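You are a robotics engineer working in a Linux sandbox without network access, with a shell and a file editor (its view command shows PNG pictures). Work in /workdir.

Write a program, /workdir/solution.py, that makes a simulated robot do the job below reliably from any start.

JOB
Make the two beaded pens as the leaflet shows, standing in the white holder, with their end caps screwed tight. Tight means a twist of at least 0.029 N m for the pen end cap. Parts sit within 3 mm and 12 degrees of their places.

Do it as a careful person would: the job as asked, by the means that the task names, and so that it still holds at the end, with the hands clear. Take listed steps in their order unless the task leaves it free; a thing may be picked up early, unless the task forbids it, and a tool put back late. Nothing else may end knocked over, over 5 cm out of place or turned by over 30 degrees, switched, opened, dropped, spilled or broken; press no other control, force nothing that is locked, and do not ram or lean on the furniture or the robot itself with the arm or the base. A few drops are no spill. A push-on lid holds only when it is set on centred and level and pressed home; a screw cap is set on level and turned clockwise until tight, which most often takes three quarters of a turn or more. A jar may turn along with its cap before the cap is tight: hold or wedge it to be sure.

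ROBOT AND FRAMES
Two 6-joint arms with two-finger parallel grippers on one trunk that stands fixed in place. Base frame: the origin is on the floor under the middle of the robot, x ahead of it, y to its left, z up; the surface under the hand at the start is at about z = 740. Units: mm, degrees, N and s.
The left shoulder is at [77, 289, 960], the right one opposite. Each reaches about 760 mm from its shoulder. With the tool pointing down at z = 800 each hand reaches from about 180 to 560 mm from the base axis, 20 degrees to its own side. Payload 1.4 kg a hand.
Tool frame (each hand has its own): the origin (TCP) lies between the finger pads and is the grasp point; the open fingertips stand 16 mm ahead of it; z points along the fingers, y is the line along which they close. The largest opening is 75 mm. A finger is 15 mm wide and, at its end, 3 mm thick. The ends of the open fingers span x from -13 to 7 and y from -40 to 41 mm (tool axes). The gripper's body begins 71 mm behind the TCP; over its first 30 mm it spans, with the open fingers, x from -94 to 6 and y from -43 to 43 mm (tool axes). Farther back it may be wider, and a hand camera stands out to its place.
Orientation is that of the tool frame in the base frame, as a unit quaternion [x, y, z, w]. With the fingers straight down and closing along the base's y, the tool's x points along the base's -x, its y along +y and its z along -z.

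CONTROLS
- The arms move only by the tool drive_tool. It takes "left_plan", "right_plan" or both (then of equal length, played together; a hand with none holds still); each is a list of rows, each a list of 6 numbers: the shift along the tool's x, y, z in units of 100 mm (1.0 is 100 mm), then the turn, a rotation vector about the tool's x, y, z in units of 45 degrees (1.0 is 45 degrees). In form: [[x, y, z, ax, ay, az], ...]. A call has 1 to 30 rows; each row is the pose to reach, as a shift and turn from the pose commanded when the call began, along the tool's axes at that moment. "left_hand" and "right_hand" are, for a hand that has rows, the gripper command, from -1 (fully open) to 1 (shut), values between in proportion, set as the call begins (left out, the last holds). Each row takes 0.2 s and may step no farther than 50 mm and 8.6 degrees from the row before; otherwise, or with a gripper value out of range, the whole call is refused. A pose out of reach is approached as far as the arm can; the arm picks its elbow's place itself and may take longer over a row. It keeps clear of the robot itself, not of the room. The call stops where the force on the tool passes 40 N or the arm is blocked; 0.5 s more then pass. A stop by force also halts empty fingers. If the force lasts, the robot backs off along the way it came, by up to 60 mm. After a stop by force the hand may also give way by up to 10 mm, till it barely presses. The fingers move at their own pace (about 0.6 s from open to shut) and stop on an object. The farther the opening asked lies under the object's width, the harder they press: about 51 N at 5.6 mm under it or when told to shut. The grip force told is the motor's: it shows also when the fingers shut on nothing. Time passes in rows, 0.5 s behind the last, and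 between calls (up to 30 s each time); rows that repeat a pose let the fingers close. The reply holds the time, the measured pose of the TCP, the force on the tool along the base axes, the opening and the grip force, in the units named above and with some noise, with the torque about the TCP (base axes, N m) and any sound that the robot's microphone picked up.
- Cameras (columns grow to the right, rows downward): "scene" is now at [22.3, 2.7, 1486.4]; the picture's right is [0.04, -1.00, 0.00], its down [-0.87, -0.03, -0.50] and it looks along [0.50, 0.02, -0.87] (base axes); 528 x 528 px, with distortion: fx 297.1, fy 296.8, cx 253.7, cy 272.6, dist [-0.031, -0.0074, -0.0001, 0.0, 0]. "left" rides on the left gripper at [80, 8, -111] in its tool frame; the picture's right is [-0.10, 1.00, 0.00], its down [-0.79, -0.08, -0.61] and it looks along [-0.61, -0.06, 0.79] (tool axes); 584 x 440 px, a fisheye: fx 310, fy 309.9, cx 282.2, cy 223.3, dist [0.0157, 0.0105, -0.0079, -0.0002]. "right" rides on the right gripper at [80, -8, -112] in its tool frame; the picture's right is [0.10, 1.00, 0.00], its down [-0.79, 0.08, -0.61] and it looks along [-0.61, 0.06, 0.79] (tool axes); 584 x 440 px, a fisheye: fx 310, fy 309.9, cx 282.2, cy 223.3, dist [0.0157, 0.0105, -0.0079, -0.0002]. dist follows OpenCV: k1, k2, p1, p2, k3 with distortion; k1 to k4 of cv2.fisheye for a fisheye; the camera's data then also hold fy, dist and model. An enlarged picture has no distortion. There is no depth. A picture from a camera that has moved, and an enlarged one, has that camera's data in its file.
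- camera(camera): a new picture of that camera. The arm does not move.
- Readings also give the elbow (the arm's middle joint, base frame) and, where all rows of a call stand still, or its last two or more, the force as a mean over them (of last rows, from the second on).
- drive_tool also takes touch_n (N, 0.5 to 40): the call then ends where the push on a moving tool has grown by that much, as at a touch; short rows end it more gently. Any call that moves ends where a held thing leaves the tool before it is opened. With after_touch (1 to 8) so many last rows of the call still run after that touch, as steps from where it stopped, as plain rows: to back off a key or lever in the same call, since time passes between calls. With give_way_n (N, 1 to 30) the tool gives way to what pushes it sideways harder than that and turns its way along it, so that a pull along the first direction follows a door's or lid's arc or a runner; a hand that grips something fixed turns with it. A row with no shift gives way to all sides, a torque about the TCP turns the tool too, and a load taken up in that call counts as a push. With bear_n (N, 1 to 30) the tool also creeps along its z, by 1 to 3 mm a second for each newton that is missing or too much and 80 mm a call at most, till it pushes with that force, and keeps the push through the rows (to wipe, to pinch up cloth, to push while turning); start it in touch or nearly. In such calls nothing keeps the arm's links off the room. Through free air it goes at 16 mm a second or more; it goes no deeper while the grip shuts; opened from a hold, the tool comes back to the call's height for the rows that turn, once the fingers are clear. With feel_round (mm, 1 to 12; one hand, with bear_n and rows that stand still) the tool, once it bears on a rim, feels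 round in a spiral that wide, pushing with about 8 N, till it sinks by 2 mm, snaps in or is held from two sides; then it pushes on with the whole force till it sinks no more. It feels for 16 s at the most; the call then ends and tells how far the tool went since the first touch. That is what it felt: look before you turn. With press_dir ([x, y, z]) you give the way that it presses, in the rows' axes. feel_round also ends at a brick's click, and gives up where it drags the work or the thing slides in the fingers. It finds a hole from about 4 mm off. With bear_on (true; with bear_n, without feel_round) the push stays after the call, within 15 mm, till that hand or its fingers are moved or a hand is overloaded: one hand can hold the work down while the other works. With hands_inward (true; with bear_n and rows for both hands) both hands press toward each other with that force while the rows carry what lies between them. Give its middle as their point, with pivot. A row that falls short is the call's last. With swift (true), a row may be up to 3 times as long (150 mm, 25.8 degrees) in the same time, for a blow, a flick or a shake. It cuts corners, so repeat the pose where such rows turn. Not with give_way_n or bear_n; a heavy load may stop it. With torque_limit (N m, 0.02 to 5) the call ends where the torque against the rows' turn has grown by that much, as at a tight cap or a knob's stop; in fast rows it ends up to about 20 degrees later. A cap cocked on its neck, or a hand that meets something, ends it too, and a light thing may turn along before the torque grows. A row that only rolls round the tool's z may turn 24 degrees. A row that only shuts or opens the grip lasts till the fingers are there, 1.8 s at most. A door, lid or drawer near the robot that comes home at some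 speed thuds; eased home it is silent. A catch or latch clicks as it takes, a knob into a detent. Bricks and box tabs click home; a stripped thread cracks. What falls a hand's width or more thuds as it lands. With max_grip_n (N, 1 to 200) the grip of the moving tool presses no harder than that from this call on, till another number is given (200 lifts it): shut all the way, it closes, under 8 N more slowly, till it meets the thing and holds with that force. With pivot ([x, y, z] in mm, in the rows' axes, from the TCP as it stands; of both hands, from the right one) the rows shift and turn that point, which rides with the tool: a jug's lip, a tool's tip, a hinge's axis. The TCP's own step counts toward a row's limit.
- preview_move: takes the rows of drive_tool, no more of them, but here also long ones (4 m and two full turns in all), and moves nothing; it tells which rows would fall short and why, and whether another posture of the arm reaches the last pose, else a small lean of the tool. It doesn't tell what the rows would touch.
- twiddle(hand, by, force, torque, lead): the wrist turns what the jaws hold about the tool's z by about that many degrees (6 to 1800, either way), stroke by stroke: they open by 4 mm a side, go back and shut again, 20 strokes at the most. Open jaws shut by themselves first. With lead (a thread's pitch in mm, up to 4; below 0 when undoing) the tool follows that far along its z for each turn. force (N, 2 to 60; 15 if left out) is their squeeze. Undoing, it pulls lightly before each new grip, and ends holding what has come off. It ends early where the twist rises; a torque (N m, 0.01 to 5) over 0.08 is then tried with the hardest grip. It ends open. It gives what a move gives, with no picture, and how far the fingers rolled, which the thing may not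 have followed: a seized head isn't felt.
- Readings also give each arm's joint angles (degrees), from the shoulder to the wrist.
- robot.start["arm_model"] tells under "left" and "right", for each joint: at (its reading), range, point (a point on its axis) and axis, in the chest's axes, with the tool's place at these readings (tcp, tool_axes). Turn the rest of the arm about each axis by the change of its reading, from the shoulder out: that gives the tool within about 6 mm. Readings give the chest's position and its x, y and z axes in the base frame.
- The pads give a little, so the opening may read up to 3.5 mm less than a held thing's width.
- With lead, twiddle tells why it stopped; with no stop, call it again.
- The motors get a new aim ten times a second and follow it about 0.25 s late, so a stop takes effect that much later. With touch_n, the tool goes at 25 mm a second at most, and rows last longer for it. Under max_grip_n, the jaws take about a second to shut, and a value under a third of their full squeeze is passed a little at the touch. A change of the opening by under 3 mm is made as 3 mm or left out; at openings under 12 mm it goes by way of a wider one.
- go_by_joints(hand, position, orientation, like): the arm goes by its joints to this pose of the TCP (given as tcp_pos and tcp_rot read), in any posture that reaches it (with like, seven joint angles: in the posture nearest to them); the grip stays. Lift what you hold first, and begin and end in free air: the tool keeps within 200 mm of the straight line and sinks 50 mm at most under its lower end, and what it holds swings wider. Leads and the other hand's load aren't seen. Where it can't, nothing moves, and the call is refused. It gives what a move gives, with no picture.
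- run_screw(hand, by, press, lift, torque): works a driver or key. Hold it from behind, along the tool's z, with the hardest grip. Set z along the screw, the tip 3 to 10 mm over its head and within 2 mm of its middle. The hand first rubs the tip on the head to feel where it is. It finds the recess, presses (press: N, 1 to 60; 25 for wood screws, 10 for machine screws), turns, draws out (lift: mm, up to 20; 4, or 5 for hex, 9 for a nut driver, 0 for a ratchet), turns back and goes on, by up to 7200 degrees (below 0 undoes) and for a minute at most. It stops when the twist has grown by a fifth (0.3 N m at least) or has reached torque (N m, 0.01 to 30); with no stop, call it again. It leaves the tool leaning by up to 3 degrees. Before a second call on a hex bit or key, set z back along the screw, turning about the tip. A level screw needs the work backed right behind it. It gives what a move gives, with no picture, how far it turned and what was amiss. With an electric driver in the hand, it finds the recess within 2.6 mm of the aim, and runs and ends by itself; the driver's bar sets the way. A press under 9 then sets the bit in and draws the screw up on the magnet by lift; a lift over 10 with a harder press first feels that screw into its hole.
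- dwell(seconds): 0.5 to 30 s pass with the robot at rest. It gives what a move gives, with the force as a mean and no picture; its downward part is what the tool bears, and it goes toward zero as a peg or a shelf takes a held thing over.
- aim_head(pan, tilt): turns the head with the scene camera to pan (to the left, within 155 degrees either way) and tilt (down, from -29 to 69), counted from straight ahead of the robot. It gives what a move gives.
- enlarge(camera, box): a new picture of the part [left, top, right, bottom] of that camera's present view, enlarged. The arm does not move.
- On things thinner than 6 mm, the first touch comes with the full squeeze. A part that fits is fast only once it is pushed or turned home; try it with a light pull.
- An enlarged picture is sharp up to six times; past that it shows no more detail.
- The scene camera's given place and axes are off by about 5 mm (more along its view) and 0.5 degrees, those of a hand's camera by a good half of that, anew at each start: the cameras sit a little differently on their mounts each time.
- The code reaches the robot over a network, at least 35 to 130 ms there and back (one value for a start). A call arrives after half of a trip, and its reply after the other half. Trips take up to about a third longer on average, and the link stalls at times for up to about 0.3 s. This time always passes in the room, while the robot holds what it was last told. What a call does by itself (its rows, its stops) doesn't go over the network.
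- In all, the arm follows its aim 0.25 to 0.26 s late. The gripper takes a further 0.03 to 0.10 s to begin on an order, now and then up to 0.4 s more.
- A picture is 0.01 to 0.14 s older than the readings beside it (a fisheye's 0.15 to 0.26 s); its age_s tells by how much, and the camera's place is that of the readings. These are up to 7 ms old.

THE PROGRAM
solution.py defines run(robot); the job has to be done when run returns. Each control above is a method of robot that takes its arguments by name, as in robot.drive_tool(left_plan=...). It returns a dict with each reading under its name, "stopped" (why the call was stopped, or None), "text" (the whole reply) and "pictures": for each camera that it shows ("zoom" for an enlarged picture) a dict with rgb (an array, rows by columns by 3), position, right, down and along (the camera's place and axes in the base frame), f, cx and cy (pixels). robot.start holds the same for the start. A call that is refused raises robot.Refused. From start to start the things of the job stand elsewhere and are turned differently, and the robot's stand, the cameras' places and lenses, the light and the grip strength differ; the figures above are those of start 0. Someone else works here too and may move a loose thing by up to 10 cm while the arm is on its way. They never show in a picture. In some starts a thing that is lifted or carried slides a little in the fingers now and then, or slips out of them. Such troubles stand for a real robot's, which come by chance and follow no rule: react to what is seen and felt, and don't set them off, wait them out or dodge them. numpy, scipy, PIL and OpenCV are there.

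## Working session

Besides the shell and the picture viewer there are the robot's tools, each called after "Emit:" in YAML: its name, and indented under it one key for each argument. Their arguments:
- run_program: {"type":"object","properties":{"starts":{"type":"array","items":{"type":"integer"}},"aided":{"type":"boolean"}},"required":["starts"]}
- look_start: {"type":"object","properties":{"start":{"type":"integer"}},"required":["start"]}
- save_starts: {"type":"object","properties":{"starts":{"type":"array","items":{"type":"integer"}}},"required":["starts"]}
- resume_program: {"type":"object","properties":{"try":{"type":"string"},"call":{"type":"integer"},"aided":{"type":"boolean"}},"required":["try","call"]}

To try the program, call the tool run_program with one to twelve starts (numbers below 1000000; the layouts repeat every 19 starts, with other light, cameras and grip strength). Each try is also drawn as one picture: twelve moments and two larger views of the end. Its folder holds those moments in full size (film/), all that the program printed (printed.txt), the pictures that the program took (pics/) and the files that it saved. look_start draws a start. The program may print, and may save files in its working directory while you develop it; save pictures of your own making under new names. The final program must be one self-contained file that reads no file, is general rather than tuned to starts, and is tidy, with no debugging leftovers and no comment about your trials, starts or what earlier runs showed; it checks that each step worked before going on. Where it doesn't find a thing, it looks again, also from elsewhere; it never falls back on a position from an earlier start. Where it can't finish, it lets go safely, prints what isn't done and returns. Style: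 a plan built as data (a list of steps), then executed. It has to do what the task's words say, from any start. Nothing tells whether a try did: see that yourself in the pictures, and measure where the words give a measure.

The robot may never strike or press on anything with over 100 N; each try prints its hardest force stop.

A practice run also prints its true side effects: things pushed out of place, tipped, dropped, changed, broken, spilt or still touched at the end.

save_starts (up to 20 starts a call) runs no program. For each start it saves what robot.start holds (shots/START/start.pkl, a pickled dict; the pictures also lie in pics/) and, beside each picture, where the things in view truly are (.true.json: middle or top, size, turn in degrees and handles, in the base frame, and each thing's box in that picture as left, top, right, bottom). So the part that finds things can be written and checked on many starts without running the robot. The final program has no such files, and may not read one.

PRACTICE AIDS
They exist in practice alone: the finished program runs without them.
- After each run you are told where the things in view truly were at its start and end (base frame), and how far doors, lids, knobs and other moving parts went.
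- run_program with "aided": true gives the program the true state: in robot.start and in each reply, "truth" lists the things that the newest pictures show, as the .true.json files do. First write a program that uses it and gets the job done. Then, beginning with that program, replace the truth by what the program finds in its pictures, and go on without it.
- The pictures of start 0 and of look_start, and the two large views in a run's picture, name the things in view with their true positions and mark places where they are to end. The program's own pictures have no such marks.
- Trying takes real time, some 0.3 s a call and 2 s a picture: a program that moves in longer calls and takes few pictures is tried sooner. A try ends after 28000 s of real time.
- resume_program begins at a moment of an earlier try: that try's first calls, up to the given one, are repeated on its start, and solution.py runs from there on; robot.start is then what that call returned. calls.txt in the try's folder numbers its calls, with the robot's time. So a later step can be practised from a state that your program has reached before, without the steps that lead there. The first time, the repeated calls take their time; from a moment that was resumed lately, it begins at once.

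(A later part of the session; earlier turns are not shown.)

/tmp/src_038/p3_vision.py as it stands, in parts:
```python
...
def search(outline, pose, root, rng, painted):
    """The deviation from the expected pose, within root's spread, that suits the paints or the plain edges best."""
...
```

Emit:
run_program:
  starts: [166,176,163,164,165,168,172,173,174,177,178,180]

```text
start 166: the program ran to its end; ended at 1026 s after 669 calls; force stops 0; side effects: none; picture: runs/038_start166/film.png
truly, at the start (base frame, mm): pen holder middle [501.0, 84.0, 760.0], turned 45.0 degrees; beadable pen middle [323.0, 57.0, 764.0], turned -103.0 degrees; round bead middle [467.0, 305.0, 769.0], turned -98.0 degrees; faceted bead middle [460.0, -185.0, 769.0], turned -103.0 degrees; flower bead middle [400.0, 260.0, 774.0], turned -98.0 degrees; round bead middle [543.0, -92.0, 769.0], turned -103.0 degrees; beadable pen middle [366.0, 48.0, 764.0], turned -103.0 degrees; round bead middle [518.0, -199.0, 769.0], turned -103.0 degrees; star bead middle [485.0, -78.0, 774.0], turned -103.0 degrees; faceted bead middle [459.0, 251.0, 769.0], turned -98.0 degrees; round bead middle [415.0, 368.0, 769.0], turned -98.0 degrees; pen end cap middle [408.0, 314.0, 769.0], turned -98.0 degrees; pen end cap middle [531.0, -146.0, 769.0], turned -103.0 degrees; short divider middle [390.0, -620.0, 764.0], turned -90.0 degrees; pen rest middle [345.0, 55.0, 752.0], turned -103.0 degrees; long divider middle [430.0, -620.0, 764.0], turned -90.0 degrees
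truly, at the end (base frame, mm): pen holder middle [501.0, 84.0, 760.0], turned 45.0 degrees; beadable pen middle [530.0, 113.0, 822.0], turned -28.0 degrees; round bead middle [530.0, 112.0, 833.0], turned -139.0 degrees; faceted bead middle [529.0, 113.0, 847.0], turned -74.0 degrees; flower bead middle [530.0, 112.0, 866.0], turned 142.0 degrees; round bead middle [529.0, 113.0, 885.0], turned -101.0 degrees; beadable pen middle [474.0, 57.0, 822.0], turned -43.0 degrees; round bead middle [474.0, 57.0, 833.0], turned -62.0 degrees; star bead middle [473.0, 58.0, 852.0], turned -131.0 degrees; faceted bead middle [474.0, 58.0, 871.0], turned -155.0 degrees; round bead middle [474.0, 58.0, 885.0], turned -150.0 degrees; pen end cap middle [530.0, 113.0, 898.0], turned 140.0 degrees; pen end cap middle [474.0, 58.0, 898.0], turned -166.0 degrees; cube bead middle [474.0, 360.0, 768.0], turned -98.0 degrees; pin board middle [437.0, 310.0, 754.0], turned -98.0 degrees; heart bead middle [472.0, -132.0, 774.0], turned -103.0 degrees
Both pens are made.

start 176: the program ran to its end; ended at 1058 s after 756 calls; force stops 0; side effects: none; picture: runs/038_start176/film.png
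truly, at the start (base frame, mm): pen holder middle [509.0, 40.0, 760.0], turned 113.0 degrees; beadable pen middle [356.0, -1.0, 764.0], turned -101.0 degrees; round bead middle [534.0, 322.0, 769.0], turned -91.0 degrees; faceted bead middle [455.0, -262.0, 769.0], turned -89.0 degrees; flower bead middle [473.0, 268.0, 774.0], turned -91.0 degrees; round bead middle [512.0, -150.0, 769.0], turned -89.0 degrees; beadable pen middle [399.0, -9.0, 764.0], turned -101.0 degrees; round bead middle [515.0, -260.0, 769.0], turned -89.0 degrees; star bead middle [452.0, -152.0, 774.0], turned -89.0 degrees; faceted bead middle [533.0, 267.0, 769.0], turned -91.0 degrees; round bead middle [475.0, 378.0, 769.0], turned -91.0 degrees; pen end cap middle [474.0, 323.0, 769.0], turned -91.0 degrees; pen end cap middle [513.0, -205.0, 769.0], turned -89.0 degrees; pen rest middle [378.0, -2.0, 752.0], turned -101.0 degrees; short divider middle [390.0, -670.0, 764.0], turned -90.0 degrees; long divider middle [430.0, -670.0, 764.0], turned -90.0 degrees
truly, at the end (base frame, mm): pen holder middle [510.0, 41.0, 760.0], turned 113.0 degrees; beadable pen middle [494.0, 76.0, 822.0], turned -41.0 degrees; round bead middle [494.0, 76.0, 833.0], turned -132.0 degrees; faceted bead middle [494.0, 76.0, 847.0], turned -72.0 degrees; flower bead middle [493.0, 76.0, 866.0], turned -41.0 degrees; round bead middle [494.0, 75.0, 885.0], turned -64.0 degrees; beadable pen middle [527.0, 5.0, 822.0], turned -45.0 degrees; round bead middle [527.0, 5.0, 833.0], turned -48.0 degrees; star bead middle [527.0, 5.0, 852.0], turned -141.0 degrees; faceted bead middle [528.0, 6.0, 871.0], turned -114.0 degrees; round bead middle [528.0, 6.0, 885.0], turned -161.0 degrees; pen end cap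 middle [494.0, 74.0, 898.0], turned 155.0 degrees; pen end cap middle [528.0, 6.0, 898.0], turned -136.0 degrees; heart bead middle [453.0, -207.0, 774.0], turned -89.0 degrees; cube bead middle [534.0, 377.0, 768.0], turned -91.0 degrees; pin board middle [503.0, 323.0, 754.0], turned -91.0 degrees
Both pens are made.

start 163: the program ran to its end; ended at 1040 s after 656 calls; force stops 0; side effects: none; picture: runs/038_start163/film.png
truly, at the start (base frame, mm): pen holder middle [447.0, 63.0, 760.0], turned -81.0 degrees; beadable pen middle [280.0, 39.0, 764.0], turned -76.0 degrees; round bead middle [478.0, 321.0, 769.0], turned -93.0 degrees; faceted bead middle [369.0, -211.0, 769.0], turned -106.0 degrees; flower bead middle [416.0, 270.0, 774.0], turned -93.0 degrees; round bead middle [457.0, -122.0, 769.0], turned -106.0 degrees; beadable pen middle [322.0, 50.0, 764.0], turned -76.0 degrees; round bead middle [427.0, -228.0, 769.0], turned -106.0 degrees; star bead middle [400.0, -105.0, 774.0], turned -106.0 degrees; faceted bead middle [476.0, 266.0, 769.0], turned -93.0 degrees; round bead middle [421.0, 379.0, 769.0], turned -93.0 degrees; pen end cap middle [418.0, 324.0, 769.0], turned -93.0 degrees; pen end cap middle [442.0, -175.0, 769.0], turned -106.0 degrees; short divider middle [340.0, -620.0, 764.0], turned -90.0 degrees; long divider middle [380.0, -620.0, 764.0], turned -90.0 degrees; cube bead middle [481.0, 376.0, 768.0], turned -93.0 degrees
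truly, at the end (base frame, mm): pen holder middle [448.0, 63.0, 760.0], turned -81.0 degrees; beadable pen middle [441.0, 103.0, 822.0], turned -53.0 degrees; round bead middle [442.0, 102.0, 833.0], turned -142.0 degrees; faceted bead middle [441.0, 103.0, 847.0], turned -58.0 degrees; flower bead middle [441.0, 103.0, 866.0], turned -43.0 degrees; round bead middle [441.0, 103.0, 885.0], turned -71.0 degrees; beadable pen middle [456.0, 24.0, 822.0], turned -38.0 degrees; round bead middle [456.0, 24.0, 833.0], turned -63.0 degrees; star bead middle [456.0, 24.0, 852.0], turned -132.0 degrees; faceted bead middle [457.0, 25.0, 871.0], turned -116.0 degrees; round bead middle [457.0, 25.0, 885.0], turned -158.0 degrees; pen end cap middle [441.0, 103.0, 898.0], turned 112.0 degrees; pen end cap middle [458.0, 26.0, 898.0], turned -152.0 degrees; cube bead middle [480.0, 376.0, 768.0], turned -93.0 degrees; pin board middle [448.0, 322.0, 754.0], turned -93.0 degrees; heart bead middle [384.0, -159.0, 774.0], turned -106.0 degrees
Both pens are made.

start 164: the program ran to its end; ended at 1004 s after 663 calls; force stops 0; side effects: none; picture: runs/038_start164/film.png
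truly, at the start (base frame, mm): pen holder middle [496.0, 100.0, 760.0], turned -79.0 degrees; beadable pen middle [313.0, 32.0, 764.0], turned -89.0 degrees; round bead middle [438.0, 300.0, 769.0], turned -73.0 degrees; faceted bead middle [349.0, -218.0, 769.0], turned -83.0 degrees; flower bead middle [397.0, 230.0, 774.0], turned -73.0 degrees; round bead middle [394.0, -102.0, 769.0], turned -83.0 degrees; beadable pen middle [357.0, 33.0, 764.0], turned -89.0 degrees; round bead middle [408.0, -211.0, 769.0], turned -83.0 degrees; star bead middle [335.0, -109.0, 774.0], turned -83.0 degrees; faceted bead middle [455.0, 248.0, 769.0], turned -73.0 degrees; round bead middle [365.0, 335.0, 769.0], turned -73.0 degrees; pen end cap middle [381.0, 282.0, 769.0], turned -73.0 degrees; pen end cap middle [401.0, -156.0, 769.0], turned -83.0 degrees; heart bead middle [342.0, -164.0, 774.0], turned -83.0 degrees; pen rest middle [335.0, 36.0, 752.0], turned -89.0 degrees; pin board middle [372.0, -160.0, 754.0], turned -83.0 degrees
truly, at the end (base frame, mm): pen holder middle [497.0, 100.0, 760.0], turned -79.0 degrees; beadable pen middle [489.0, 139.0, 822.0], turned -40.0 degrees; round bead middle [489.0, 139.0, 833.0], turned -101.0 degrees; faceted bead middle [489.0, 139.0, 847.0], turned -76.0 degrees; flower bead middle [488.0, 139.0, 866.0], turned -34.0 degrees; round bead middle [488.0, 139.0, 885.0], turned -69.0 degrees; beadable pen middle [504.0, 61.0, 822.0], turned -45.0 degrees; round bead middle [505.0, 61.0, 833.0], turned -52.0 degrees; star bead middle [504.0, 61.0, 852.0], turned -132.0 degrees; faceted bead middle [504.0, 60.0, 871.0], turned -105.0 degrees; round bead middle [504.0, 61.0, 885.0], turned -111.0 degrees; pen end cap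 middle [489.0, 139.0, 899.0], turned -174.0 degrees; pen end cap middle [504.0, 61.0, 899.0], turned -135.0 degrees; cube bead middle [421.0, 352.0, 768.0], turned -73.0 degrees; pin board middle [409.0, 291.0, 754.0], turned -73.0 degrees; heart bead middle [341.0, -164.0, 774.0], turned -83.0 degrees
Both pens are made.

start 165: the program ran to its end; ended at 1066 s after 705 calls; force stops 0; side effects: none; picture: runs/038_start165/film.png
truly, at the start (base frame, mm): pen holder middle [554.0, 18.0, 760.0], turned -56.0 degrees; beadable pen middle [396.0, -14.0, 764.0], turned -92.0 degrees; round bead middle [529.0, 233.0, 769.0], turned -105.0 degrees; faceted bead middle [491.0, -305.0, 769.0], turned -97.0 degrees; flower bead middle [457.0, 195.0, 774.0], turned -105.0 degrees; round bead middle [564.0, -202.0, 769.0], turned -97.0 degrees; beadable pen middle [440.0, -16.0, 764.0], turned -92.0 degrees; round bead middle [551.0, -312.0, 769.0], turned -97.0 degrees; star bead middle [504.0, -195.0, 774.0], turned -97.0 degrees; faceted bead middle [515.0, 179.0, 769.0], turned -105.0 degrees; round bead middle [485.0, 301.0, 769.0], turned -105.0 degrees; pen end cap middle [471.0, 248.0, 769.0], turned -105.0 degrees; pen end cap middle [557.0, -257.0, 769.0], turned -97.0 degrees; cube bead middle [543.0, 286.0, 768.0], turned -105.0 degrees; pin board middle [500.0, 240.0, 754.0], turned -105.0 degrees; short divider middle [440.0, -720.0, 764.0], turned -90.0 degrees
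truly, at the end (base frame, mm): pen holder middle [555.0, 18.0, 760.0], turned -57.0 degrees; beadable pen middle [533.0, 52.0, 822.0], turned -57.0 degrees; round bead middle [533.0, 51.0, 833.0], turned -163.0 degrees; faceted bead middle [533.0, 51.0, 847.0], turned -70.0 degrees; flower bead middle [532.0, 52.0, 866.0], turned -42.0 degrees; round bead middle [533.0, 51.0, 885.0], turned -63.0 degrees; beadable pen middle [577.0, -15.0, 822.0], turned -40.0 degrees; round bead middle [576.0, -14.0, 833.0], turned -69.0 degrees; star bead middle [576.0, -14.0, 852.0], turned -147.0 degrees; faceted bead middle [576.0, -14.0, 871.0], turned -117.0 degrees; round bead middle [576.0, -14.0, 885.0], turned -150.0 degrees; pen end cap middle [533.0, 51.0, 898.0], turned 141.0 degrees; pen end cap middle [576.0, -15.0, 899.0], turned -155.0 degrees; heart bead middle [497.0, -250.0, 774.0], turned -97.0 degrees; cube bead middle [542.0, 286.0, 768.0], turned -104.0 degrees; pin board middle [500.0, 241.0, 754.0], turned -104.0 degrees
Both pens are made.

start 168: the program ran to its end; ended at 1039 s after 675 calls; force stops 0; side effects: none; picture: runs/038_start168/film.png
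truly, at the start (base frame, mm): pen holder middle [473.0, 72.0, 760.0], turned -73.0 degrees; beadable pen middle [296.0, 29.0, 764.0], turned -59.0 degrees; round bead middle [402.0, 271.0, 769.0], turned -122.0 degrees; faceted bead middle [316.0, -206.0, 769.0], turned -80.0 degrees; flower bead middle [323.0, 256.0, 774.0], turned -122.0 degrees; round bead middle [355.0, -87.0, 769.0], turned -80.0 degrees; beadable pen middle [334.0, 52.0, 764.0], turned -59.0 degrees; round bead middle [375.0, -195.0, 769.0], turned -80.0 degrees; star bead middle [296.0, -98.0, 774.0], turned -80.0 degrees; faceted bead middle [373.0, 224.0, 769.0], turned -122.0 degrees; round bead middle [380.0, 349.0, 769.0], turned -122.0 degrees; pen end cap middle [351.0, 302.0, 769.0], turned -122.0 degrees; pen end cap middle [365.0, -141.0, 769.0], turned -80.0 degrees; heart bead middle [306.0, -152.0, 774.0], turned -80.0 degrees; pin board middle [336.0, -147.0, 754.0], turned -80.0 degrees; pen rest middle [314.0, 43.0, 752.0], turned -59.0 degrees
truly, at the end (base frame, mm): pen holder middle [473.0, 72.0, 760.0], turned -73.0 degrees; beadable pen middle [462.0, 110.0, 822.0], turned 43.0 degrees; round bead middle [463.0, 109.0, 833.0], turned -153.0 degrees; faceted bead middle [462.0, 109.0, 847.0], turned -64.0 degrees; flower bead middle [463.0, 109.0, 866.0], turned 143.0 degrees; round bead middle [463.0, 109.0, 885.0], turned -64.0 degrees; beadable pen middle [486.0, 33.0, 822.0], turned 34.0 degrees; round bead middle [486.0, 33.0, 833.0], turned -56.0 degrees; star bead middle [486.0, 32.0, 852.0], turned -135.0 degrees; faceted bead middle [487.0, 32.0, 871.0], turned -156.0 degrees; round bead middle [486.0, 32.0, 885.0], turned -173.0 degrees; pen end cap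 middle [463.0, 109.0, 899.0], turned 144.0 degrees; pen end cap middle [487.0, 31.0, 898.0], turned -151.0 degrees; cube bead middle [431.0, 318.0, 768.0], turned -122.0 degrees; pin board middle [377.0, 287.0, 754.0], turned -122.0 degrees; heart bead middle [306.0, -152.0, 774.0], turned -80.0 degrees
Both pens are made.

start 172: the program ran to its end; ended at 1004 s after 675 calls; force stops 0; side effects: none; picture: runs/038_start172/film.png
truly, at the start (base frame, mm): pen holder middle [485.0, 76.0, 760.0], turned -110.0 degrees; beadable pen middle [335.0, 71.0, 764.0], turned -96.0 degrees; round bead middle [470.0, 308.0, 769.0], turned -87.0 degrees; faceted bead middle [372.0, -216.0, 769.0], turned -69.0 degrees; flower bead middle [413.0, 251.0, 774.0], turned -87.0 degrees; round bead middle [389.0, -92.0, 769.0], turned -69.0 degrees; beadable pen middle [379.0, 67.0, 764.0], turned -96.0 degrees; round bead middle [428.0, -194.0, 769.0], turned -69.0 degrees; star bead middle [333.0, -113.0, 774.0], turned -69.0 degrees; faceted bead middle [473.0, 253.0, 769.0], turned -87.0 degrees; round bead middle [407.0, 360.0, 769.0], turned -87.0 degrees; pen end cap middle [410.0, 305.0, 769.0], turned -87.0 degrees; pen end cap middle [408.0, -143.0, 769.0], turned -69.0 degrees; pen rest middle [357.0, 72.0, 752.0], turned -96.0 degrees; pin board middle [440.0, 307.0, 754.0], turned -87.0 degrees; short divider middle [390.0, -670.0, 764.0], turned -90.0 degrees
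truly, at the end (base frame, mm): pen holder middle [486.0, 77.0, 760.0], turned -110.0 degrees; beadable pen middle [499.0, 113.0, 822.0], turned -34.0 degrees; round bead middle [498.0, 113.0, 833.0], turned -123.0 degrees; faceted bead middle [498.0, 113.0, 847.0], turned -6.0 degrees; flower bead middle [497.0, 113.0, 866.0], turned -33.0 degrees; round bead middle [498.0, 112.0, 885.0], turned -49.0 degrees; beadable pen middle [473.0, 40.0, 822.0], turned -48.0 degrees; round bead middle [473.0, 40.0, 833.0], turned -41.0 degrees; star bead middle [474.0, 40.0, 852.0], turned -132.0 degrees; faceted bead middle [475.0, 40.0, 871.0], turned -109.0 degrees; round bead middle [475.0, 40.0, 885.0], turned -138.0 degrees; pen end cap middle [498.0, 112.0, 898.0], turned 154.0 degrees; pen end cap middle [475.0, 40.0, 898.0], turned 141.0 degrees; cube bead middle [467.0, 363.0, 768.0], turned -87.0 degrees; heart bead middle [352.0, -165.0, 774.0], turned -69.0 degrees; pin board middle [439.0, 307.0, 754.0], turned -87.0 degrees
Both pens are made.

start 173: the program ran to its end; ended at 1082 s after 719 calls; force stops 0; side effects: none; picture: runs/038_start173/film.png
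truly, at the start (base frame, mm): pen holder middle [488.0, 78.0, 760.0], turned 78.0 degrees; beadable pen middle [344.0, 128.0, 764.0], turned -83.0 degrees; round bead middle [537.0, 310.0, 769.0], turned -69.0 degrees; faceted bead middle [376.0, -201.0, 769.0], turned -120.0 degrees; flower bead middle [500.0, 238.0, 774.0], turned -69.0 degrees; round bead middle [483.0, -136.0, 769.0], turned -120.0 degrees; beadable pen middle [387.0, 133.0, 764.0], turned -83.0 degrees; round bead middle [428.0, -231.0, 769.0], turned -120.0 degrees; star bead middle [431.0, -106.0, 774.0], turned -120.0 degrees; faceted bead middle [557.0, 258.0, 769.0], turned -69.0 degrees; round bead middle [462.0, 340.0, 769.0], turned -69.0 degrees; pen end cap middle [481.0, 289.0, 769.0], turned -69.0 degrees; pen end cap middle [455.0, -183.0, 769.0], turned -120.0 degrees; pen rest middle [365.0, 134.0, 752.0], turned -83.0 degrees; heart bead middle [403.0, -153.0, 774.0], turned -120.0 degrees; pin board middle [429.0, -168.0, 754.0], turned -120.0 degrees
truly, at the end (base frame, mm): pen holder middle [490.0, 78.0, 760.0], turned 78.0 degrees; beadable pen middle [499.0, 116.0, 822.0], turned -23.0 degrees; round bead middle [500.0, 116.0, 833.0], turned -102.0 degrees; faceted bead middle [500.0, 115.0, 847.0], turned -67.0 degrees; flower bead middle [500.0, 115.0, 866.0], turned -35.0 degrees; round bead middle [500.0, 115.0, 885.0], turned -87.0 degrees; beadable pen middle [483.0, 39.0, 822.0], turned -42.0 degrees; round bead middle [483.0, 40.0, 833.0], turned -88.0 degrees; star bead middle [483.0, 40.0, 852.0], turned -132.0 degrees; faceted bead middle [484.0, 40.0, 871.0], turned -113.0 degrees; round bead middle [484.0, 41.0, 885.0], turned -119.0 degrees; pen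 end cap middle [501.0, 114.0, 898.0], turned -170.0 degrees; pen end cap middle [484.0, 41.0, 898.0], turned -169.0 degrees; cube bead middle [517.0, 361.0, 768.0], turned -70.0 degrees; heart bead middle [403.0, -154.0, 774.0], turned -121.0 degrees; pin board middle [508.0, 299.0, 754.0], turned -70.0 degrees
Both pens are made.

start 174: the program ran to its end; ended at 1017 s after 667 calls; force stops 0; side effects: none; picture: runs/038_start174/film.png
truly, at the start (base frame, mm): pen holder middle [518.0, 49.0, 760.0], turned -111.0 degrees; beadable pen middle [347.0, 62.0, 764.0], turned -99.0 degrees; round bead middle [438.0, 278.0, 769.0], turned -77.0 degrees; faceted bead middle [359.0, -258.0, 769.0], turned -80.0 degrees; flower bead middle [392.0, 212.0, 774.0], turned -77.0 degrees; round bead middle [398.0, -139.0, 769.0], turned -80.0 degrees; beadable pen middle [391.0, 55.0, 764.0], turned -99.0 degrees; round bead middle [418.0, -247.0, 769.0], turned -80.0 degrees; star bead middle [339.0, -150.0, 774.0], turned -80.0 degrees; faceted bead middle [450.0, 225.0, 769.0], turned -77.0 degrees; round bead middle [367.0, 318.0, 769.0], turned -77.0 degrees; pen end cap middle [379.0, 265.0, 769.0], turned -77.0 degrees; pen end cap middle [408.0, -193.0, 769.0], turned -80.0 degrees; heart bead middle [349.0, -204.0, 774.0], turned -80.0 degrees; pen rest middle [370.0, 62.0, 752.0], turned -99.0 degrees; pin board middle [378.0, -198.0, 754.0], turned -80.0 degrees
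truly, at the end (base frame, mm): pen holder middle [518.0, 49.0, 760.0], turned -111.0 degrees; beadable pen middle [533.0, 86.0, 822.0], turned -36.0 degrees; round bead middle [533.0, 86.0, 833.0], turned -98.0 degrees; faceted bead middle [533.0, 86.0, 847.0], turned -10.0 degrees; flower bead middle [532.0, 86.0, 866.0], turned -35.0 degrees; round bead middle [533.0, 86.0, 885.0], turned -54.0 degrees; beadable pen middle [504.0, 11.0, 822.0], turned -45.0 degrees; round bead middle [504.0, 11.0, 833.0], turned -43.0 degrees; star bead middle [503.0, 11.0, 852.0], turned -144.0 degrees; faceted bead middle [503.0, 11.0, 871.0], turned -110.0 degrees; round bead middle [504.0, 11.0, 885.0], turned -123.0 degrees; pen end cap middle [533.0, 86.0, 899.0], turned -170.0 degrees; pen end cap middle [504.0, 11.0, 898.0], turned -150.0 degrees; cube bead middle [425.0, 332.0, 768.0], turned -77.0 degrees; heart bead middle [348.0, -204.0, 774.0], turned -80.0 degrees; pin board middle [408.0, 271.0, 754.0], turned -77.0 degrees
Both pens are made.

start 177: the program ran to its end; ended at 1112 s after 744 calls; force stops 0; side effects: none; picture: runs/038_start177/film.png
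truly, at the start (base frame, mm): pen holder middle [517.0, 18.0, 760.0], turned 133.0 degrees; beadable pen middle [322.0, 70.0, 764.0], turned -150.0 degrees; faceted bead middle [317.0, -117.0, 769.0], turned -139.0 degrees; round bead middle [439.0, -89.0, 769.0], turned -139.0 degrees; beadable pen middle [344.0, 32.0, 764.0], turned -150.0 degrees; round bead middle [357.0, -162.0, 769.0], turned -139.0 degrees; star bead middle [399.0, -45.0, 774.0], turned -139.0 degrees; pen end cap middle [398.0, -126.0, 769.0], turned -139.0 degrees; heart bead middle [358.0, -81.0, 774.0], turned -139.0 degrees; pin board middle [378.0, -103.0, 754.0], turned -139.0 degrees; pen rest middle [336.0, 52.0, 752.0], turned -150.0 degrees; capsule leaflet middle [404.0, -362.0, 873.0], turned 45.0 degrees
truly, at the end (base frame, mm): pen holder middle [517.0, 17.0, 760.0], turned 133.0 degrees; beadable pen middle [490.0, 46.0, 822.0], turned -23.0 degrees; round bead middle [490.0, 46.0, 833.0], turned 178.0 degrees; faceted bead middle [490.0, 46.0, 847.0], turned -147.0 degrees; flower bead middle [490.0, 46.0, 866.0], turned 130.0 degrees; round bead middle [490.0, 46.0, 885.0], turned -100.0 degrees; beadable pen middle [545.0, -12.0, 822.0], turned 13.0 degrees; round bead middle [545.0, -11.0, 833.0], turned -122.0 degrees; star bead middle [545.0, -11.0, 852.0], turned -141.0 degrees; faceted bead middle [545.0, -11.0, 871.0], turned -158.0 degrees; round bead middle [545.0, -11.0, 885.0], turned 173.0 degrees; pen end cap middle [490.0, 46.0, 899.0], turned 116.0 degrees; pen end cap middle [545.0, -11.0, 898.0], turned 141.0 degrees; capsule leaflet middle [404.0, -362.0, 873.0], turned 45.0 degrees; heart bead middle [358.0, -81.0, 774.0], turned -139.0 degrees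; pin board middle [378.0, -104.0, 754.0], turned -139.0 degrees
Both pens are made.

start 178: the program ran to its end; ended at 1298 s after 902 calls; force stops 0; side effects: none; picture: runs/038_start178/film.png
truly, at the start (base frame, mm): pen holder middle [564.0, 39.0, 760.0], turned -75.0 degrees; beadable pen middle [384.0, 36.0, 764.0], turned -73.0 degrees; round bead middle [580.0, 326.0, 769.0], turned -68.0 degrees; faceted bead middle [450.0, -205.0, 769.0], turned -112.0 degrees; flower bead middle [544.0, 253.0, 774.0], turned -68.0 degrees; beadable pen middle [426.0, 49.0, 764.0], turned -73.0 degrees; round bead middle [505.0, -227.0, 769.0], turned -112.0 degrees; star bead middle [490.0, -103.0, 774.0], turned -112.0 degrees; faceted bead middle [600.0, 275.0, 769.0], turned -68.0 degrees; round bead middle [504.0, 355.0, 769.0], turned -68.0 degrees; pen end cap middle [524.0, 304.0, 769.0], turned -68.0 degrees; pen end cap middle [526.0, -176.0, 769.0], turned -112.0 degrees; pen rest middle [404.0, 45.0, 752.0], turned -73.0 degrees; short divider middle [440.0, -670.0, 764.0], turned -90.0 degrees; long divider middle [480.0, -670.0, 764.0], turned -90.0 degrees; pin board middle [552.0, 315.0, 754.0], turned -68.0 degrees
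truly, at the end (base frame, mm): pen holder middle [564.0, 39.0, 760.0], turned -75.0 degrees; beadable pen middle [554.0, 78.0, 822.0], turned 46.0 degrees; round bead middle [554.0, 78.0, 833.0], turned -104.0 degrees; faceted bead middle [554.0, 78.0, 847.0], turned -66.0 degrees; flower bead middle [554.0, 78.0, 866.0], turned -36.0 degrees; round bead middle [554.0, 78.0, 885.0], turned -94.0 degrees; beadable pen middle [575.0, 0.0, 822.0], turned 38.0 degrees; round bead middle [575.0, 0.0, 833.0], turned -79.0 degrees; star bead middle [575.0, 0.0, 852.0], turned -155.0 degrees; faceted bead middle [575.0, -1.0, 871.0], turned -106.0 degrees; round bead middle [575.0, 0.0, 885.0], turned -122.0 degrees; pen end cap middle [554.0, 78.0, 899.0], turned -172.0 degrees; pen end cap middle [575.0, 0.0, 898.0], turned -178.0 degrees; cube bead middle [559.0, 377.0, 768.0], turned -69.0 degrees; pin board middle [552.0, 316.0, 754.0], turned -69.0 degrees; heart bead middle [469.0, -154.0, 774.0], turned -111.0 degrees
Both pens are made.

start 180: the program ran to its end; ended at 982 s after 635 calls; force stops 0; side effects: none; picture: runs/038_start180/film.png
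truly, at the start (base frame, mm): pen holder middle [505.0, 85.0, 760.0], turned -8.0 degrees; beadable pen middle [325.0, 37.0, 764.0], turned -77.0 degrees; round bead middle [442.0, 273.0, 769.0], turned -79.0 degrees; faceted bead middle [434.0, -245.0, 769.0], turned -106.0 degrees; flower bead middle [394.0, 208.0, 774.0], turned -79.0 degrees; round bead middle [521.0, -155.0, 769.0], turned -106.0 degrees; beadable pen middle [368.0, 47.0, 764.0], turned -77.0 degrees; round bead middle [492.0, -261.0, 769.0], turned -106.0 degrees; star bead middle [464.0, -139.0, 774.0], turned -106.0 degrees; faceted bead middle [453.0, 219.0, 769.0], turned -79.0 degrees; round bead middle [373.0, 315.0, 769.0], turned -79.0 degrees; pen end cap middle [383.0, 261.0, 769.0], turned -79.0 degrees; pen end cap middle [507.0, -208.0, 769.0], turned -106.0 degrees; pen rest middle [346.0, 45.0, 752.0], turned -77.0 degrees; heart bead middle [449.0, -192.0, 774.0], turned -106.0 degrees; pin board middle [413.0, 267.0, 754.0], turned -79.0 degrees
truly, at the end (base frame, mm): pen holder middle [505.0, 85.0, 760.0], turned -8.0 degrees; beadable pen middle [466.0, 91.0, 822.0], turned -12.0 degrees; round bead middle [466.0, 90.0, 833.0], turned -107.0 degrees; faceted bead middle [465.0, 91.0, 847.0], turned -68.0 degrees; flower bead middle [466.0, 91.0, 866.0], turned -41.0 degrees; round bead middle [466.0, 91.0, 885.0], turned -58.0 degrees; beadable pen middle [546.0, 80.0, 822.0], turned 50.0 degrees; round bead middle [547.0, 80.0, 833.0], turned -64.0 degrees; star bead middle [548.0, 80.0, 852.0], turned -131.0 degrees; faceted bead middle [548.0, 80.0, 871.0], turned -102.0 degrees; round bead middle [548.0, 80.0, 885.0], turned -124.0 degrees; pen end cap middle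 [466.0, 91.0, 898.0], turned 141.0 degrees; pen end cap middle [548.0, 80.0, 898.0], turned -131.0 degrees; cube bead middle [431.0, 327.0, 768.0], turned -79.0 degrees; pin board middle [413.0, 267.0, 754.0], turned -79.0 degrees; heart bead middle [448.0, -192.0, 774.0], turned -106.0 degrees
Both pens are made.
```

```bash
cd /workdir; grep -c TROUBLE runs/038_*/log.txt | tr '\n' ' '; echo; python3 - <<'EOF'
import glob,re,numpy as np
rows=[];fin=[]
for f in sorted(glob.glob('/workdir/runs/038_*/log.txt')):
    L=open(f).read().split('\n'); cur=None; last=None; out=[]; n0=0
    for l in L:
        if 'CHECKPOINT' in l:
            n=int(l.split()[0]); out.append(n-n0); n0=n
        if '== thread' in l: cur=l.split('== thread')[1].strip(); nw=0
        if 'WATCHED' in l:
            last=[float(x) for x in re.search(r'\[(.*)\]',l).group(1).split()]; nw+=1
        if '== release' in l and 'cap' not in cur: fin.append((np.hypot(*last[:2]),last[2],nw,f[-11:-8],cur))
    print(f[-11:-8],out[3:])
fin.sort(reverse=True)
for x in fin[:8]: print('%.2f %.1f'%x[:2],*x[2:])
a=np.array([x[:3] for x in fin]); print(np.percentile(a,[0,50,90,100],axis=0))
EOF
grep -h "narrow" runs/038_*/log.txt | wc -l; grep -h "FAIL" runs/038_*/log.txt | awk '{print $4,$5,$6}' | sort | uniq -c | sort -rn | head -20
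```

```text
runs/038_start163/log.txt:0 runs/038_start164/log.txt:0 runs/038_start165/log.txt:0 runs/038_start166/log.txt:0 runs/038_start168/log.txt:0 runs/038_start172/log.txt:0 runs/038_start173/log.txt:0 runs/038_start174/log.txt:0 runs/038_start176/log.txt:0 runs/038_start177/log.txt:0 runs/038_start178/log.txt:0 runs/038_start180/log.txt:0 
163 [36, 28, 29, 32, 30, 26, 133, 32, 34, 36, 30, 29, 32, 127, 2]
164 [38, 29, 32, 29, 37, 32, 137, 31, 34, 32, 37, 28, 32, 113, 2]
165 [33, 31, 34, 35, 31, 29, 117, 32, 30, 36, 31, 37, 28, 179, 2]
166 [31, 34, 37, 33, 37, 31, 130, 34, 36, 39, 30, 29, 36, 110, 2]
168 [33, 32, 31, 38, 39, 31, 113, 35, 37, 44, 35, 35, 33, 117, 2]
172 [35, 29, 37, 43, 29, 31, 119, 36, 39, 33, 38, 32, 33, 119, 2]
173 [35, 49, 32, 38, 35, 37, 133, 33, 31, 35, 36, 28, 34, 141, 2]
174 [36, 28, 34, 31, 32, 29, 144, 32, 30, 33, 29, 35, 34, 118, 2]
176 [31, 45, 41, 39, 31, 30, 116, 34, 38, 44, 37, 28, 34, 186, 2]
177 [36, 60, 34, 32, 31, 27, 109, 37, 32, 41, 30, 41, 44, 168, 2]
178 [35, 33, 36, 37, 41, 50, 143, 33, 31, 41, 28, 32, 35, 305, 2]
180 [31, 29, 29, 32, 28, 30, 117, 37, 39, 43, 28, 30, 30, 109, 3]
2.21 -13.4 4 165 green round teal pen
1.20 -13.5 6 177 green round teal pen
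1.19 -15.0 6 165 blue star teal pen
1.06 -14.3 4 173 green round teal pen
1.02 -14.0 4 165 beige faceted pink pen
0.94 -13.9 4 165 purple round teal pen
0.89 -13.3 4 166 yellow flower pink pen
0.85 -13.0 5 172 orange faceted teal pen
[[  0.07071068 -19.13         4.        ]
 [  0.52547226 -13.28         4.        ]
 [  0.81157079 -11.995        6.        ]
 [  2.2090722  -11.02        12.        ]]
51
     13 right right FAIL
     11 left left FAIL
      5 right blue star
      4 right left cap
      4 left right FAIL
      2 right green round
      1 right white round
      1 right orange faceted
      1 left yellow flower
```

```bash
cd /workdir; cat dev/strokes.py | head -30; python3 dev/strokes.py 038 2>&1 | tail -30 | cut -c1-260
```

```text
"strokes.py RUN: the strokes of each tightening"
import pickle,glob,sys,numpy as np,re
from scipy.spatial.transform import Rotation as Ro
for run in sorted(glob.glob('/workdir/runs/%03d_*'%int(sys.argv[1])),key=lambda r:int(r.split('start')[1])):
    R=pickle.load(open(run+'/rec.pkl','rb')); seq=[]; last=-99
    for n,(a,k,r) in enumerate(R):
        if 'torque_limit' in k:
            h='left' if 'left_plan' in k else 'right'
            p=R[n-1][2]; 
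            d=(Ro.from_quat(r[h+'_tcp_rot'])*Ro.from_quat(p[h+'_tcp_rot']).inv()).as_rotvec(degrees=True)[2]
            if n-last>40: seq.append([])
            last=n; seq[-1].append((-d,bool(r['stopped']),r[h+'_wrist_torque'][2]-p[h+'_wrist_torque'][2],n,r['stopped']))
    for s in seq:
        print(run.split('start')[1],s[0][3],'total %4.0f'%sum(x[0] for x in s),' '.join('%.0f%s'%(x[0],'*' if x[1] else '') for x in s),'| dT free %.2f last'%np.median([x[2] for x in s[:8]]),' '.join('%.2f'%x[2] for x in s[-3:]))
163 223 total 1217 60 60 60 60 60 59 60 60 60 60 60 60 60 60 60 60 60 60 60 29* 38* 13* | dT free 0.05 last -0.02 -0.07 -0.03
163 551 total 1211 70 70 70 70 70 70 70 70 70 70 70 70 70 70 70 70 69 13* 7* 5* | dT free 0.03 last 0.01 -0.01 0.00
164 244 total 1163 59 60 60 59 59 59 59 59 60 59 60 59 60 59 60 59 59 60 59 15* 16* 3* | dT free 0.03 last -0.01 -0.03 -0.01
164 572 total 1163 80 80 79 80 80 80 79 80 80 80 80 79 79 79 43* 3* 3* | dT free 0.01 last -0.02 -0.03 -0.10
165 233 total 1170 69 70 69 69 69 69 70 69 69 69 69 69 69 69 69 69 30* 24* 8* | dT free 0.03 last -0.02 0.00 -0.04
165 546 total 1150 39 39 39 40 40 40 40 39 40 40 40 40 40 39 40 40 40 39 40 40 40 40 40 40 40 39 40 40 36* 3* 2* | dT free 0.01 last 0.02 0.02 0.00
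166 243 total 1186 60 60 60 60 60 60 60 60 60 60 60 60 60 60 60 60 60 60 60 16* 24* 6* | dT free 0.01 last 0.00 0.01 0.00
166 581 total 1172 80 80 80 80 80 80 80 80 80 80 80 80 80 80 17* 32* 2* | dT free 0.02 last -0.06 -0.04 -0.03
168 252 total 1146 79 79 79 79 79 79 79 79 79 79 79 79 79 79 27* 5* 6* | dT free 0.04 last -0.02 -0.08 0.01
168 581 total 1173 81 80 80 81 81 80 80 80 81 80 81 80 80 80 41* 4* 3* | dT free 0.03 last -0.07 -0.01 -0.02
172 246 total 1200 70 71 71 70 71 71 71 71 71 71 70 70 70 70 70 70 65* 5* 3* | dT free 0.03 last -0.03 0.03 0.00
172 585 total 1223 80 80 80 80 80 80 80 80 80 80 80 80 80 80 69* 9* 24* | dT free 0.04 last 0.02 -0.01 -0.05
173 268 total 1190 59 59 59 59 59 59 59 59 59 59 59 59 58 58 59 59 59 59 58 51* 9* 14* | dT free 0.04 last 0.01 -0.02 0.01
173 605 total 1187 60 60 60 60 60 60 60 60 60 60 60 60 60 60 60 60 60 60 60 19* 11* 13* | dT free 0.04 last -0.03 0.07 -0.03
174 242 total 1163 59 59 59 59 59 59 59 59 59 59 59 59 59 59 59 59 59 59 59 33* 3* 4* | dT free 0.03 last -0.03 -0.03 -0.02
174 578 total 1164 80 80 80 80 80 80 80 80 80 80 80 80 79 80 35* 8* 4* | dT free 0.04 last 0.00 -0.06 -0.03
176 257 total 1164 70 70 70 70 70 70 70 70 70 70 70 70 70 70 70 69 17* 14* 17* | dT free 0.02 last -0.04 -0.03 -0.02
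176 592 total 1182 40 40 40 40 40 40 40 40 40 40 40 40 39 40 40 40 40 40 40 40 40 40 40 40 40 40 40 40 39 14* 13* 3* | dT free 0.03 last 0.01 0.02 0.01
177 262 total 1155 79 80 79 79 79 79 79 79 79 79 79 79 79 79 35* 5* 4* | dT free 0.04 last -0.02 -0.05 -0.05
177 604 total 1179 50 50 50 50 49 49 50 49 49 50 49 49 49 49 49 49 50 49 49 49 49 49 49 32* 6* 4* | dT free 0.02 last 0.01 -0.04 -0.05
178 275 total 1182 59 59 59 59 59 59 59 59 59 60 59 60 60 60 59 59 60 59 60 33* 8* 10* | dT free 0.04 last -0.04 -0.09 0.01
178 620 total 1249 30 30 30 30 30 30 30 30 30 30 30 30 30 30 30 30 30 30 30 30 30 30 30 30 30 30 30 30 30 30 30 30 30 30 30 30 30 30 30 30 29 17* 2* 4* | dT free 0.01 last -0.07 -0.05 -0.02
180 228 total 1212 80 79 80 79 80 79 79 80 79 80 79 79 79 79 70* 29* 1* | dT free 0.03 last 0.02 -0.01 -0.02
180 551 total 1137 80 79 80 80 80 79 80 80 80 79 80 79 79 77* 19* 7* | dT free 0.03 last 0.00 -0.07 -0.04
```

```bash
cd /workdir; sed -n '/== thread white round/,/CHECKPOINT/p' runs/038_start177/log.txt | grep -v "fit left\|==" | cut -c1-140 | sed -n 12,100p
```

```text
 73  110.7    fit right left OK 0.85 [-0.47 -0.91  0.14  0.44  0.55  0.46]
 73  110.7    fit right white round OK 1.00 [-0.25 -0.27 -0.51  0.03  0.3   0.01]
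 73  110.7 WATCHED [0.4  1.25 9.51] lean 1.0 lift -0.1
 74  112.7 play left 3  at [479.6  50.6 922.1] err [ 0.53  0.34 -0.34] 0.3 F [0.7, -0.7, -0.3] w 13.9 10.8  
 75  114.0 play left 3  at [479.2  50.1 919.4] err [ 0.55 -0.06  1.12] 0.3 F [1.5, -0.4, -0.4] w 13.9 10.8  
 77  114.0    fit right pink pen OK 0.95 [ 0.53  0.56  0.25  0.12 -0.25 -0.04]
 77  114.0    fit right white round OK 1.00 [-0.29 -0.24 -0.09  0.02  0.26  0.01]
 77  114.0 WATCHED [-0.4  -0.62  5.87] lean 1.2 lift -0.1
 78  116.3 play left 5  at [480.4  49.6 913. ] err [ 1.85 -0.76  4.82] 0.4 F [-0.2, -0.1, -1.1] w 13.9 10.6  
 79  117.5 play left 3  at [484.   46.8 912.4] err [ 6.66 -4.24  9.51] 1.9 F [0.7, -0.9, 2.9] w 13.9 10.3  
 81  117.5    fit right pink pen OK 0.93 [-0.51 -0.33 -0.45 -1.28  1.66 -0.01]
 81  117.5    fit right white round OK 1.00 [0.35 0.15 0.49 0.04 0.12 0.02]
 81  117.5 WATCHED [ 1.05 -1.84 -0.06] lean 0.9 lift -0.1
 82  120.3 play left 7  at [478.8  50.6 918.6] err [-0.15  0.24 -1.98] 0.2 F [-0.1, 0.8, 0.7] w 13.9 10.6  
 84  120.3    fit right pink pen OK 0.93 [ 0.39  0.1  -0.75  0.94 -1.19 -0.03]
 84  120.3    fit right white round OK 1.00 [-0.43 -0.31 -0.32  0.03  0.54  0.03]
 84  120.3 WATCHED [-2.19 -0.31  5.36] lean 0.9 lift -0.1
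 85  122.2 play left 2  at [480.4  49.3 922.4] err [ 0.06 -0.46  1.62] 0.3 F [-0.5, -0.2, -0.5] w 13.9 10.8  
 86  123.4 play left 3  at [481.4  48.8 920.9] err [ 1.06 -1.34  4.49] 0.4 F [-0.3, -0.1, -0.5] w 13.9 10.5  
 87  124.7 play left 3  at [479.6  49.8 916.3] err [ 0.59 -1.32  2.75] 0.1 F [0.4, 0.2, -0.5] w 13.9 10.5  
 89  124.7    fit right pink pen OK 0.97 [ 0.59 -0.33 -1.52 -0.04 -0.16 -0.05]
 89  124.7    fit right white round OK 1.00 [-0.33 -0.06  1.91  0.01  0.18  0.01]
 89  124.7 WATCHED [-0.95 -0.85  4.8 ] lean 0.6 lift -0.1
 90  126.5 play left 2  at [480.4  50.8 918. ] err [ 0.34 -0.77  2.55] 0.1 F [-0.9, 0.4, -0.4] w 13.9 10.5  
 91  127.5 play left 2  at [480.2  49.9 918.1] err [ 0.14 -0.58  2.75] 0.2 F [-1.1, 0.6, 0.2] w 13.9 10.6  
 93  127.5    fit right pink pen OK 0.94 [ 0.11  0.03 -0.5  -0.02 -0.09 -0.03]
 93  127.5    fit right white round OK 1.00 [-0.12 -0.22  0.45  0.06  0.48  0.01]
 93  127.5 WATCHED [-0.52 -0.83  4.99] lean 0.9 lift -0.1
 94  130.0 play left 5  at [483.8  48.  915.4] err [ 3.94 -2.91  9.26] 1.2 F [-0.6, -0.4, 1.8] w 13.9 10.0  
 95  131.2 play left 3  at [484.3  47.  914.5] err [ 7.93 -5.77 11.3 ] 2.4 F [0.8, 0.0, 2.1] w 13.9 10.8  
 97  131.2    fit right pink pen OK 0.90 [-0.38 -0.07 -0.16 -1.18  1.08 -0.02]
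 97  131.2    fit right white round OK 1.00 [ 0.2  -0.01  0.54  0.07  0.2   0.02]
 97  131.2 WATCHED [ 0.94 -1.58  1.42] lean 1.3 lift -0.1
 98  133.9 play left 6  at [480.7  49.3 920.4] err [ 0.74 -0.98  3.45] 0.3 F [-0.7, 0.2, -0.6] w 13.9 10.4  
100  133.9    fit right pink pen OK 0.97 [ 0.35  0.31 -0.23  0.81 -1.45 -0.04]
100  133.9    fit right white round OK 1.00 [-0.03 -0.11  0.06  0.03  0.57 -0.  ]
100  133.9 WATCHED [ 0.26 -1.03  6.4 ] lean 0.6 lift -0.1
101  135.8 play left 2  at [480.5  50.  919.5] err [ 0.8  -1.12  4.45] 0.3 F [0.6, -0.6, -0.4] w 13.9 10.6  
103  135.8    fit right pink pen OK 0.93 [ 0.19  0.41  0.15  0.09 -0.21 -0.04]
103  135.8    fit right white round OK 0.97 [-0.26 -0.23 -0.5   0.04  0.68  0.01]
103  135.8 WATCHED [ 0.38 -1.    5.25] lean 0.5 lift -0.1
104  137.6 play left 2  at [480.2  49.7 918.5] err [ 0.49 -1.92  3.95] 0.3 F [-0.3, -0.3, -0.2] w 13.9 10.0  
106  137.6    fit right pink pen OK 0.97 [ 0.45 -0.14 -1.27 -0.   -0.17 -0.04]
106  137.6    fit right white round OK 0.96 [-0.06  0.02  1.05  0.02  0.39 -0.01]
106  137.6 WATCHED [ 0.35 -0.83  5.09] lean 0.6 lift -0.1
107  139.9 play left 4  at [480.1  50.8 911.6] err [ 0.69 -1.45  4.59] 0.3 F [-0.4, 0.1, 0.6] w 13.9 10.2  
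108  141.1 play left 3  at [480.3  50.2 908.7] err [ 0.79 -0.87  4.76] 0.3 F [0.6, 0.0, 0.8] w 13.9 10.2  
110  141.1    fit right pink pen OK 0.98 [ 0.03  0.48  0.24 -0.62 -0.25 -0.03]
110  141.1    fit right white round OK 1.00 [-0.14 -0.01  0.41  0.04  0.14  0.03]
110  141.1 WATCHED [ 0.24  0.23 -4.98] lean 0.9 lift -0.1
111  143.2 play left 4  at [480.3  50.7 901.6] err [ 0.59 -0.57  4.71] 0.3 F [-0.7, -0.9, -0.1] w 13.9 10.9  
113  143.2    fit right pink pen OK 0.88 [-1.6   1.51  0.93 -0.6   0.04 -0.02]
113  143.2    fit right white round OK 0.97 [ 0.22 -0.19 -0.41  0.04  0.16 -0.01]
113  143.2 WATCHED [ -0.01   0.24 -13.07] lean 2.0 lift -0.1
114  145.1 play left 1 {'max_grip_n': 200, 'left_hand': 0.12} at [480.9  50.1 899.8] err [ 0.59 -0.67  3.71] 0.3 F [-1.2, 1.3, 0.6] w 32.9 0
115  146.3 play left 3  at [462.1  65.4 942.8] err [ 1.88 -2.75  1.44] 0.3 F [0.2, -1.0, 1.2] w 32.9 0.0  
116  146.3    fit right pink pen OK 0.86 [-0.05 -0.28  0.2   0.26 -0.33 -0.02]
116  146.3    fit right white round OK 0.93 [ -0.32  -0.58   0.23   0.42  -0.26 -10.15]
116  146.3 CHECKPOINT thread white round pink pen
```

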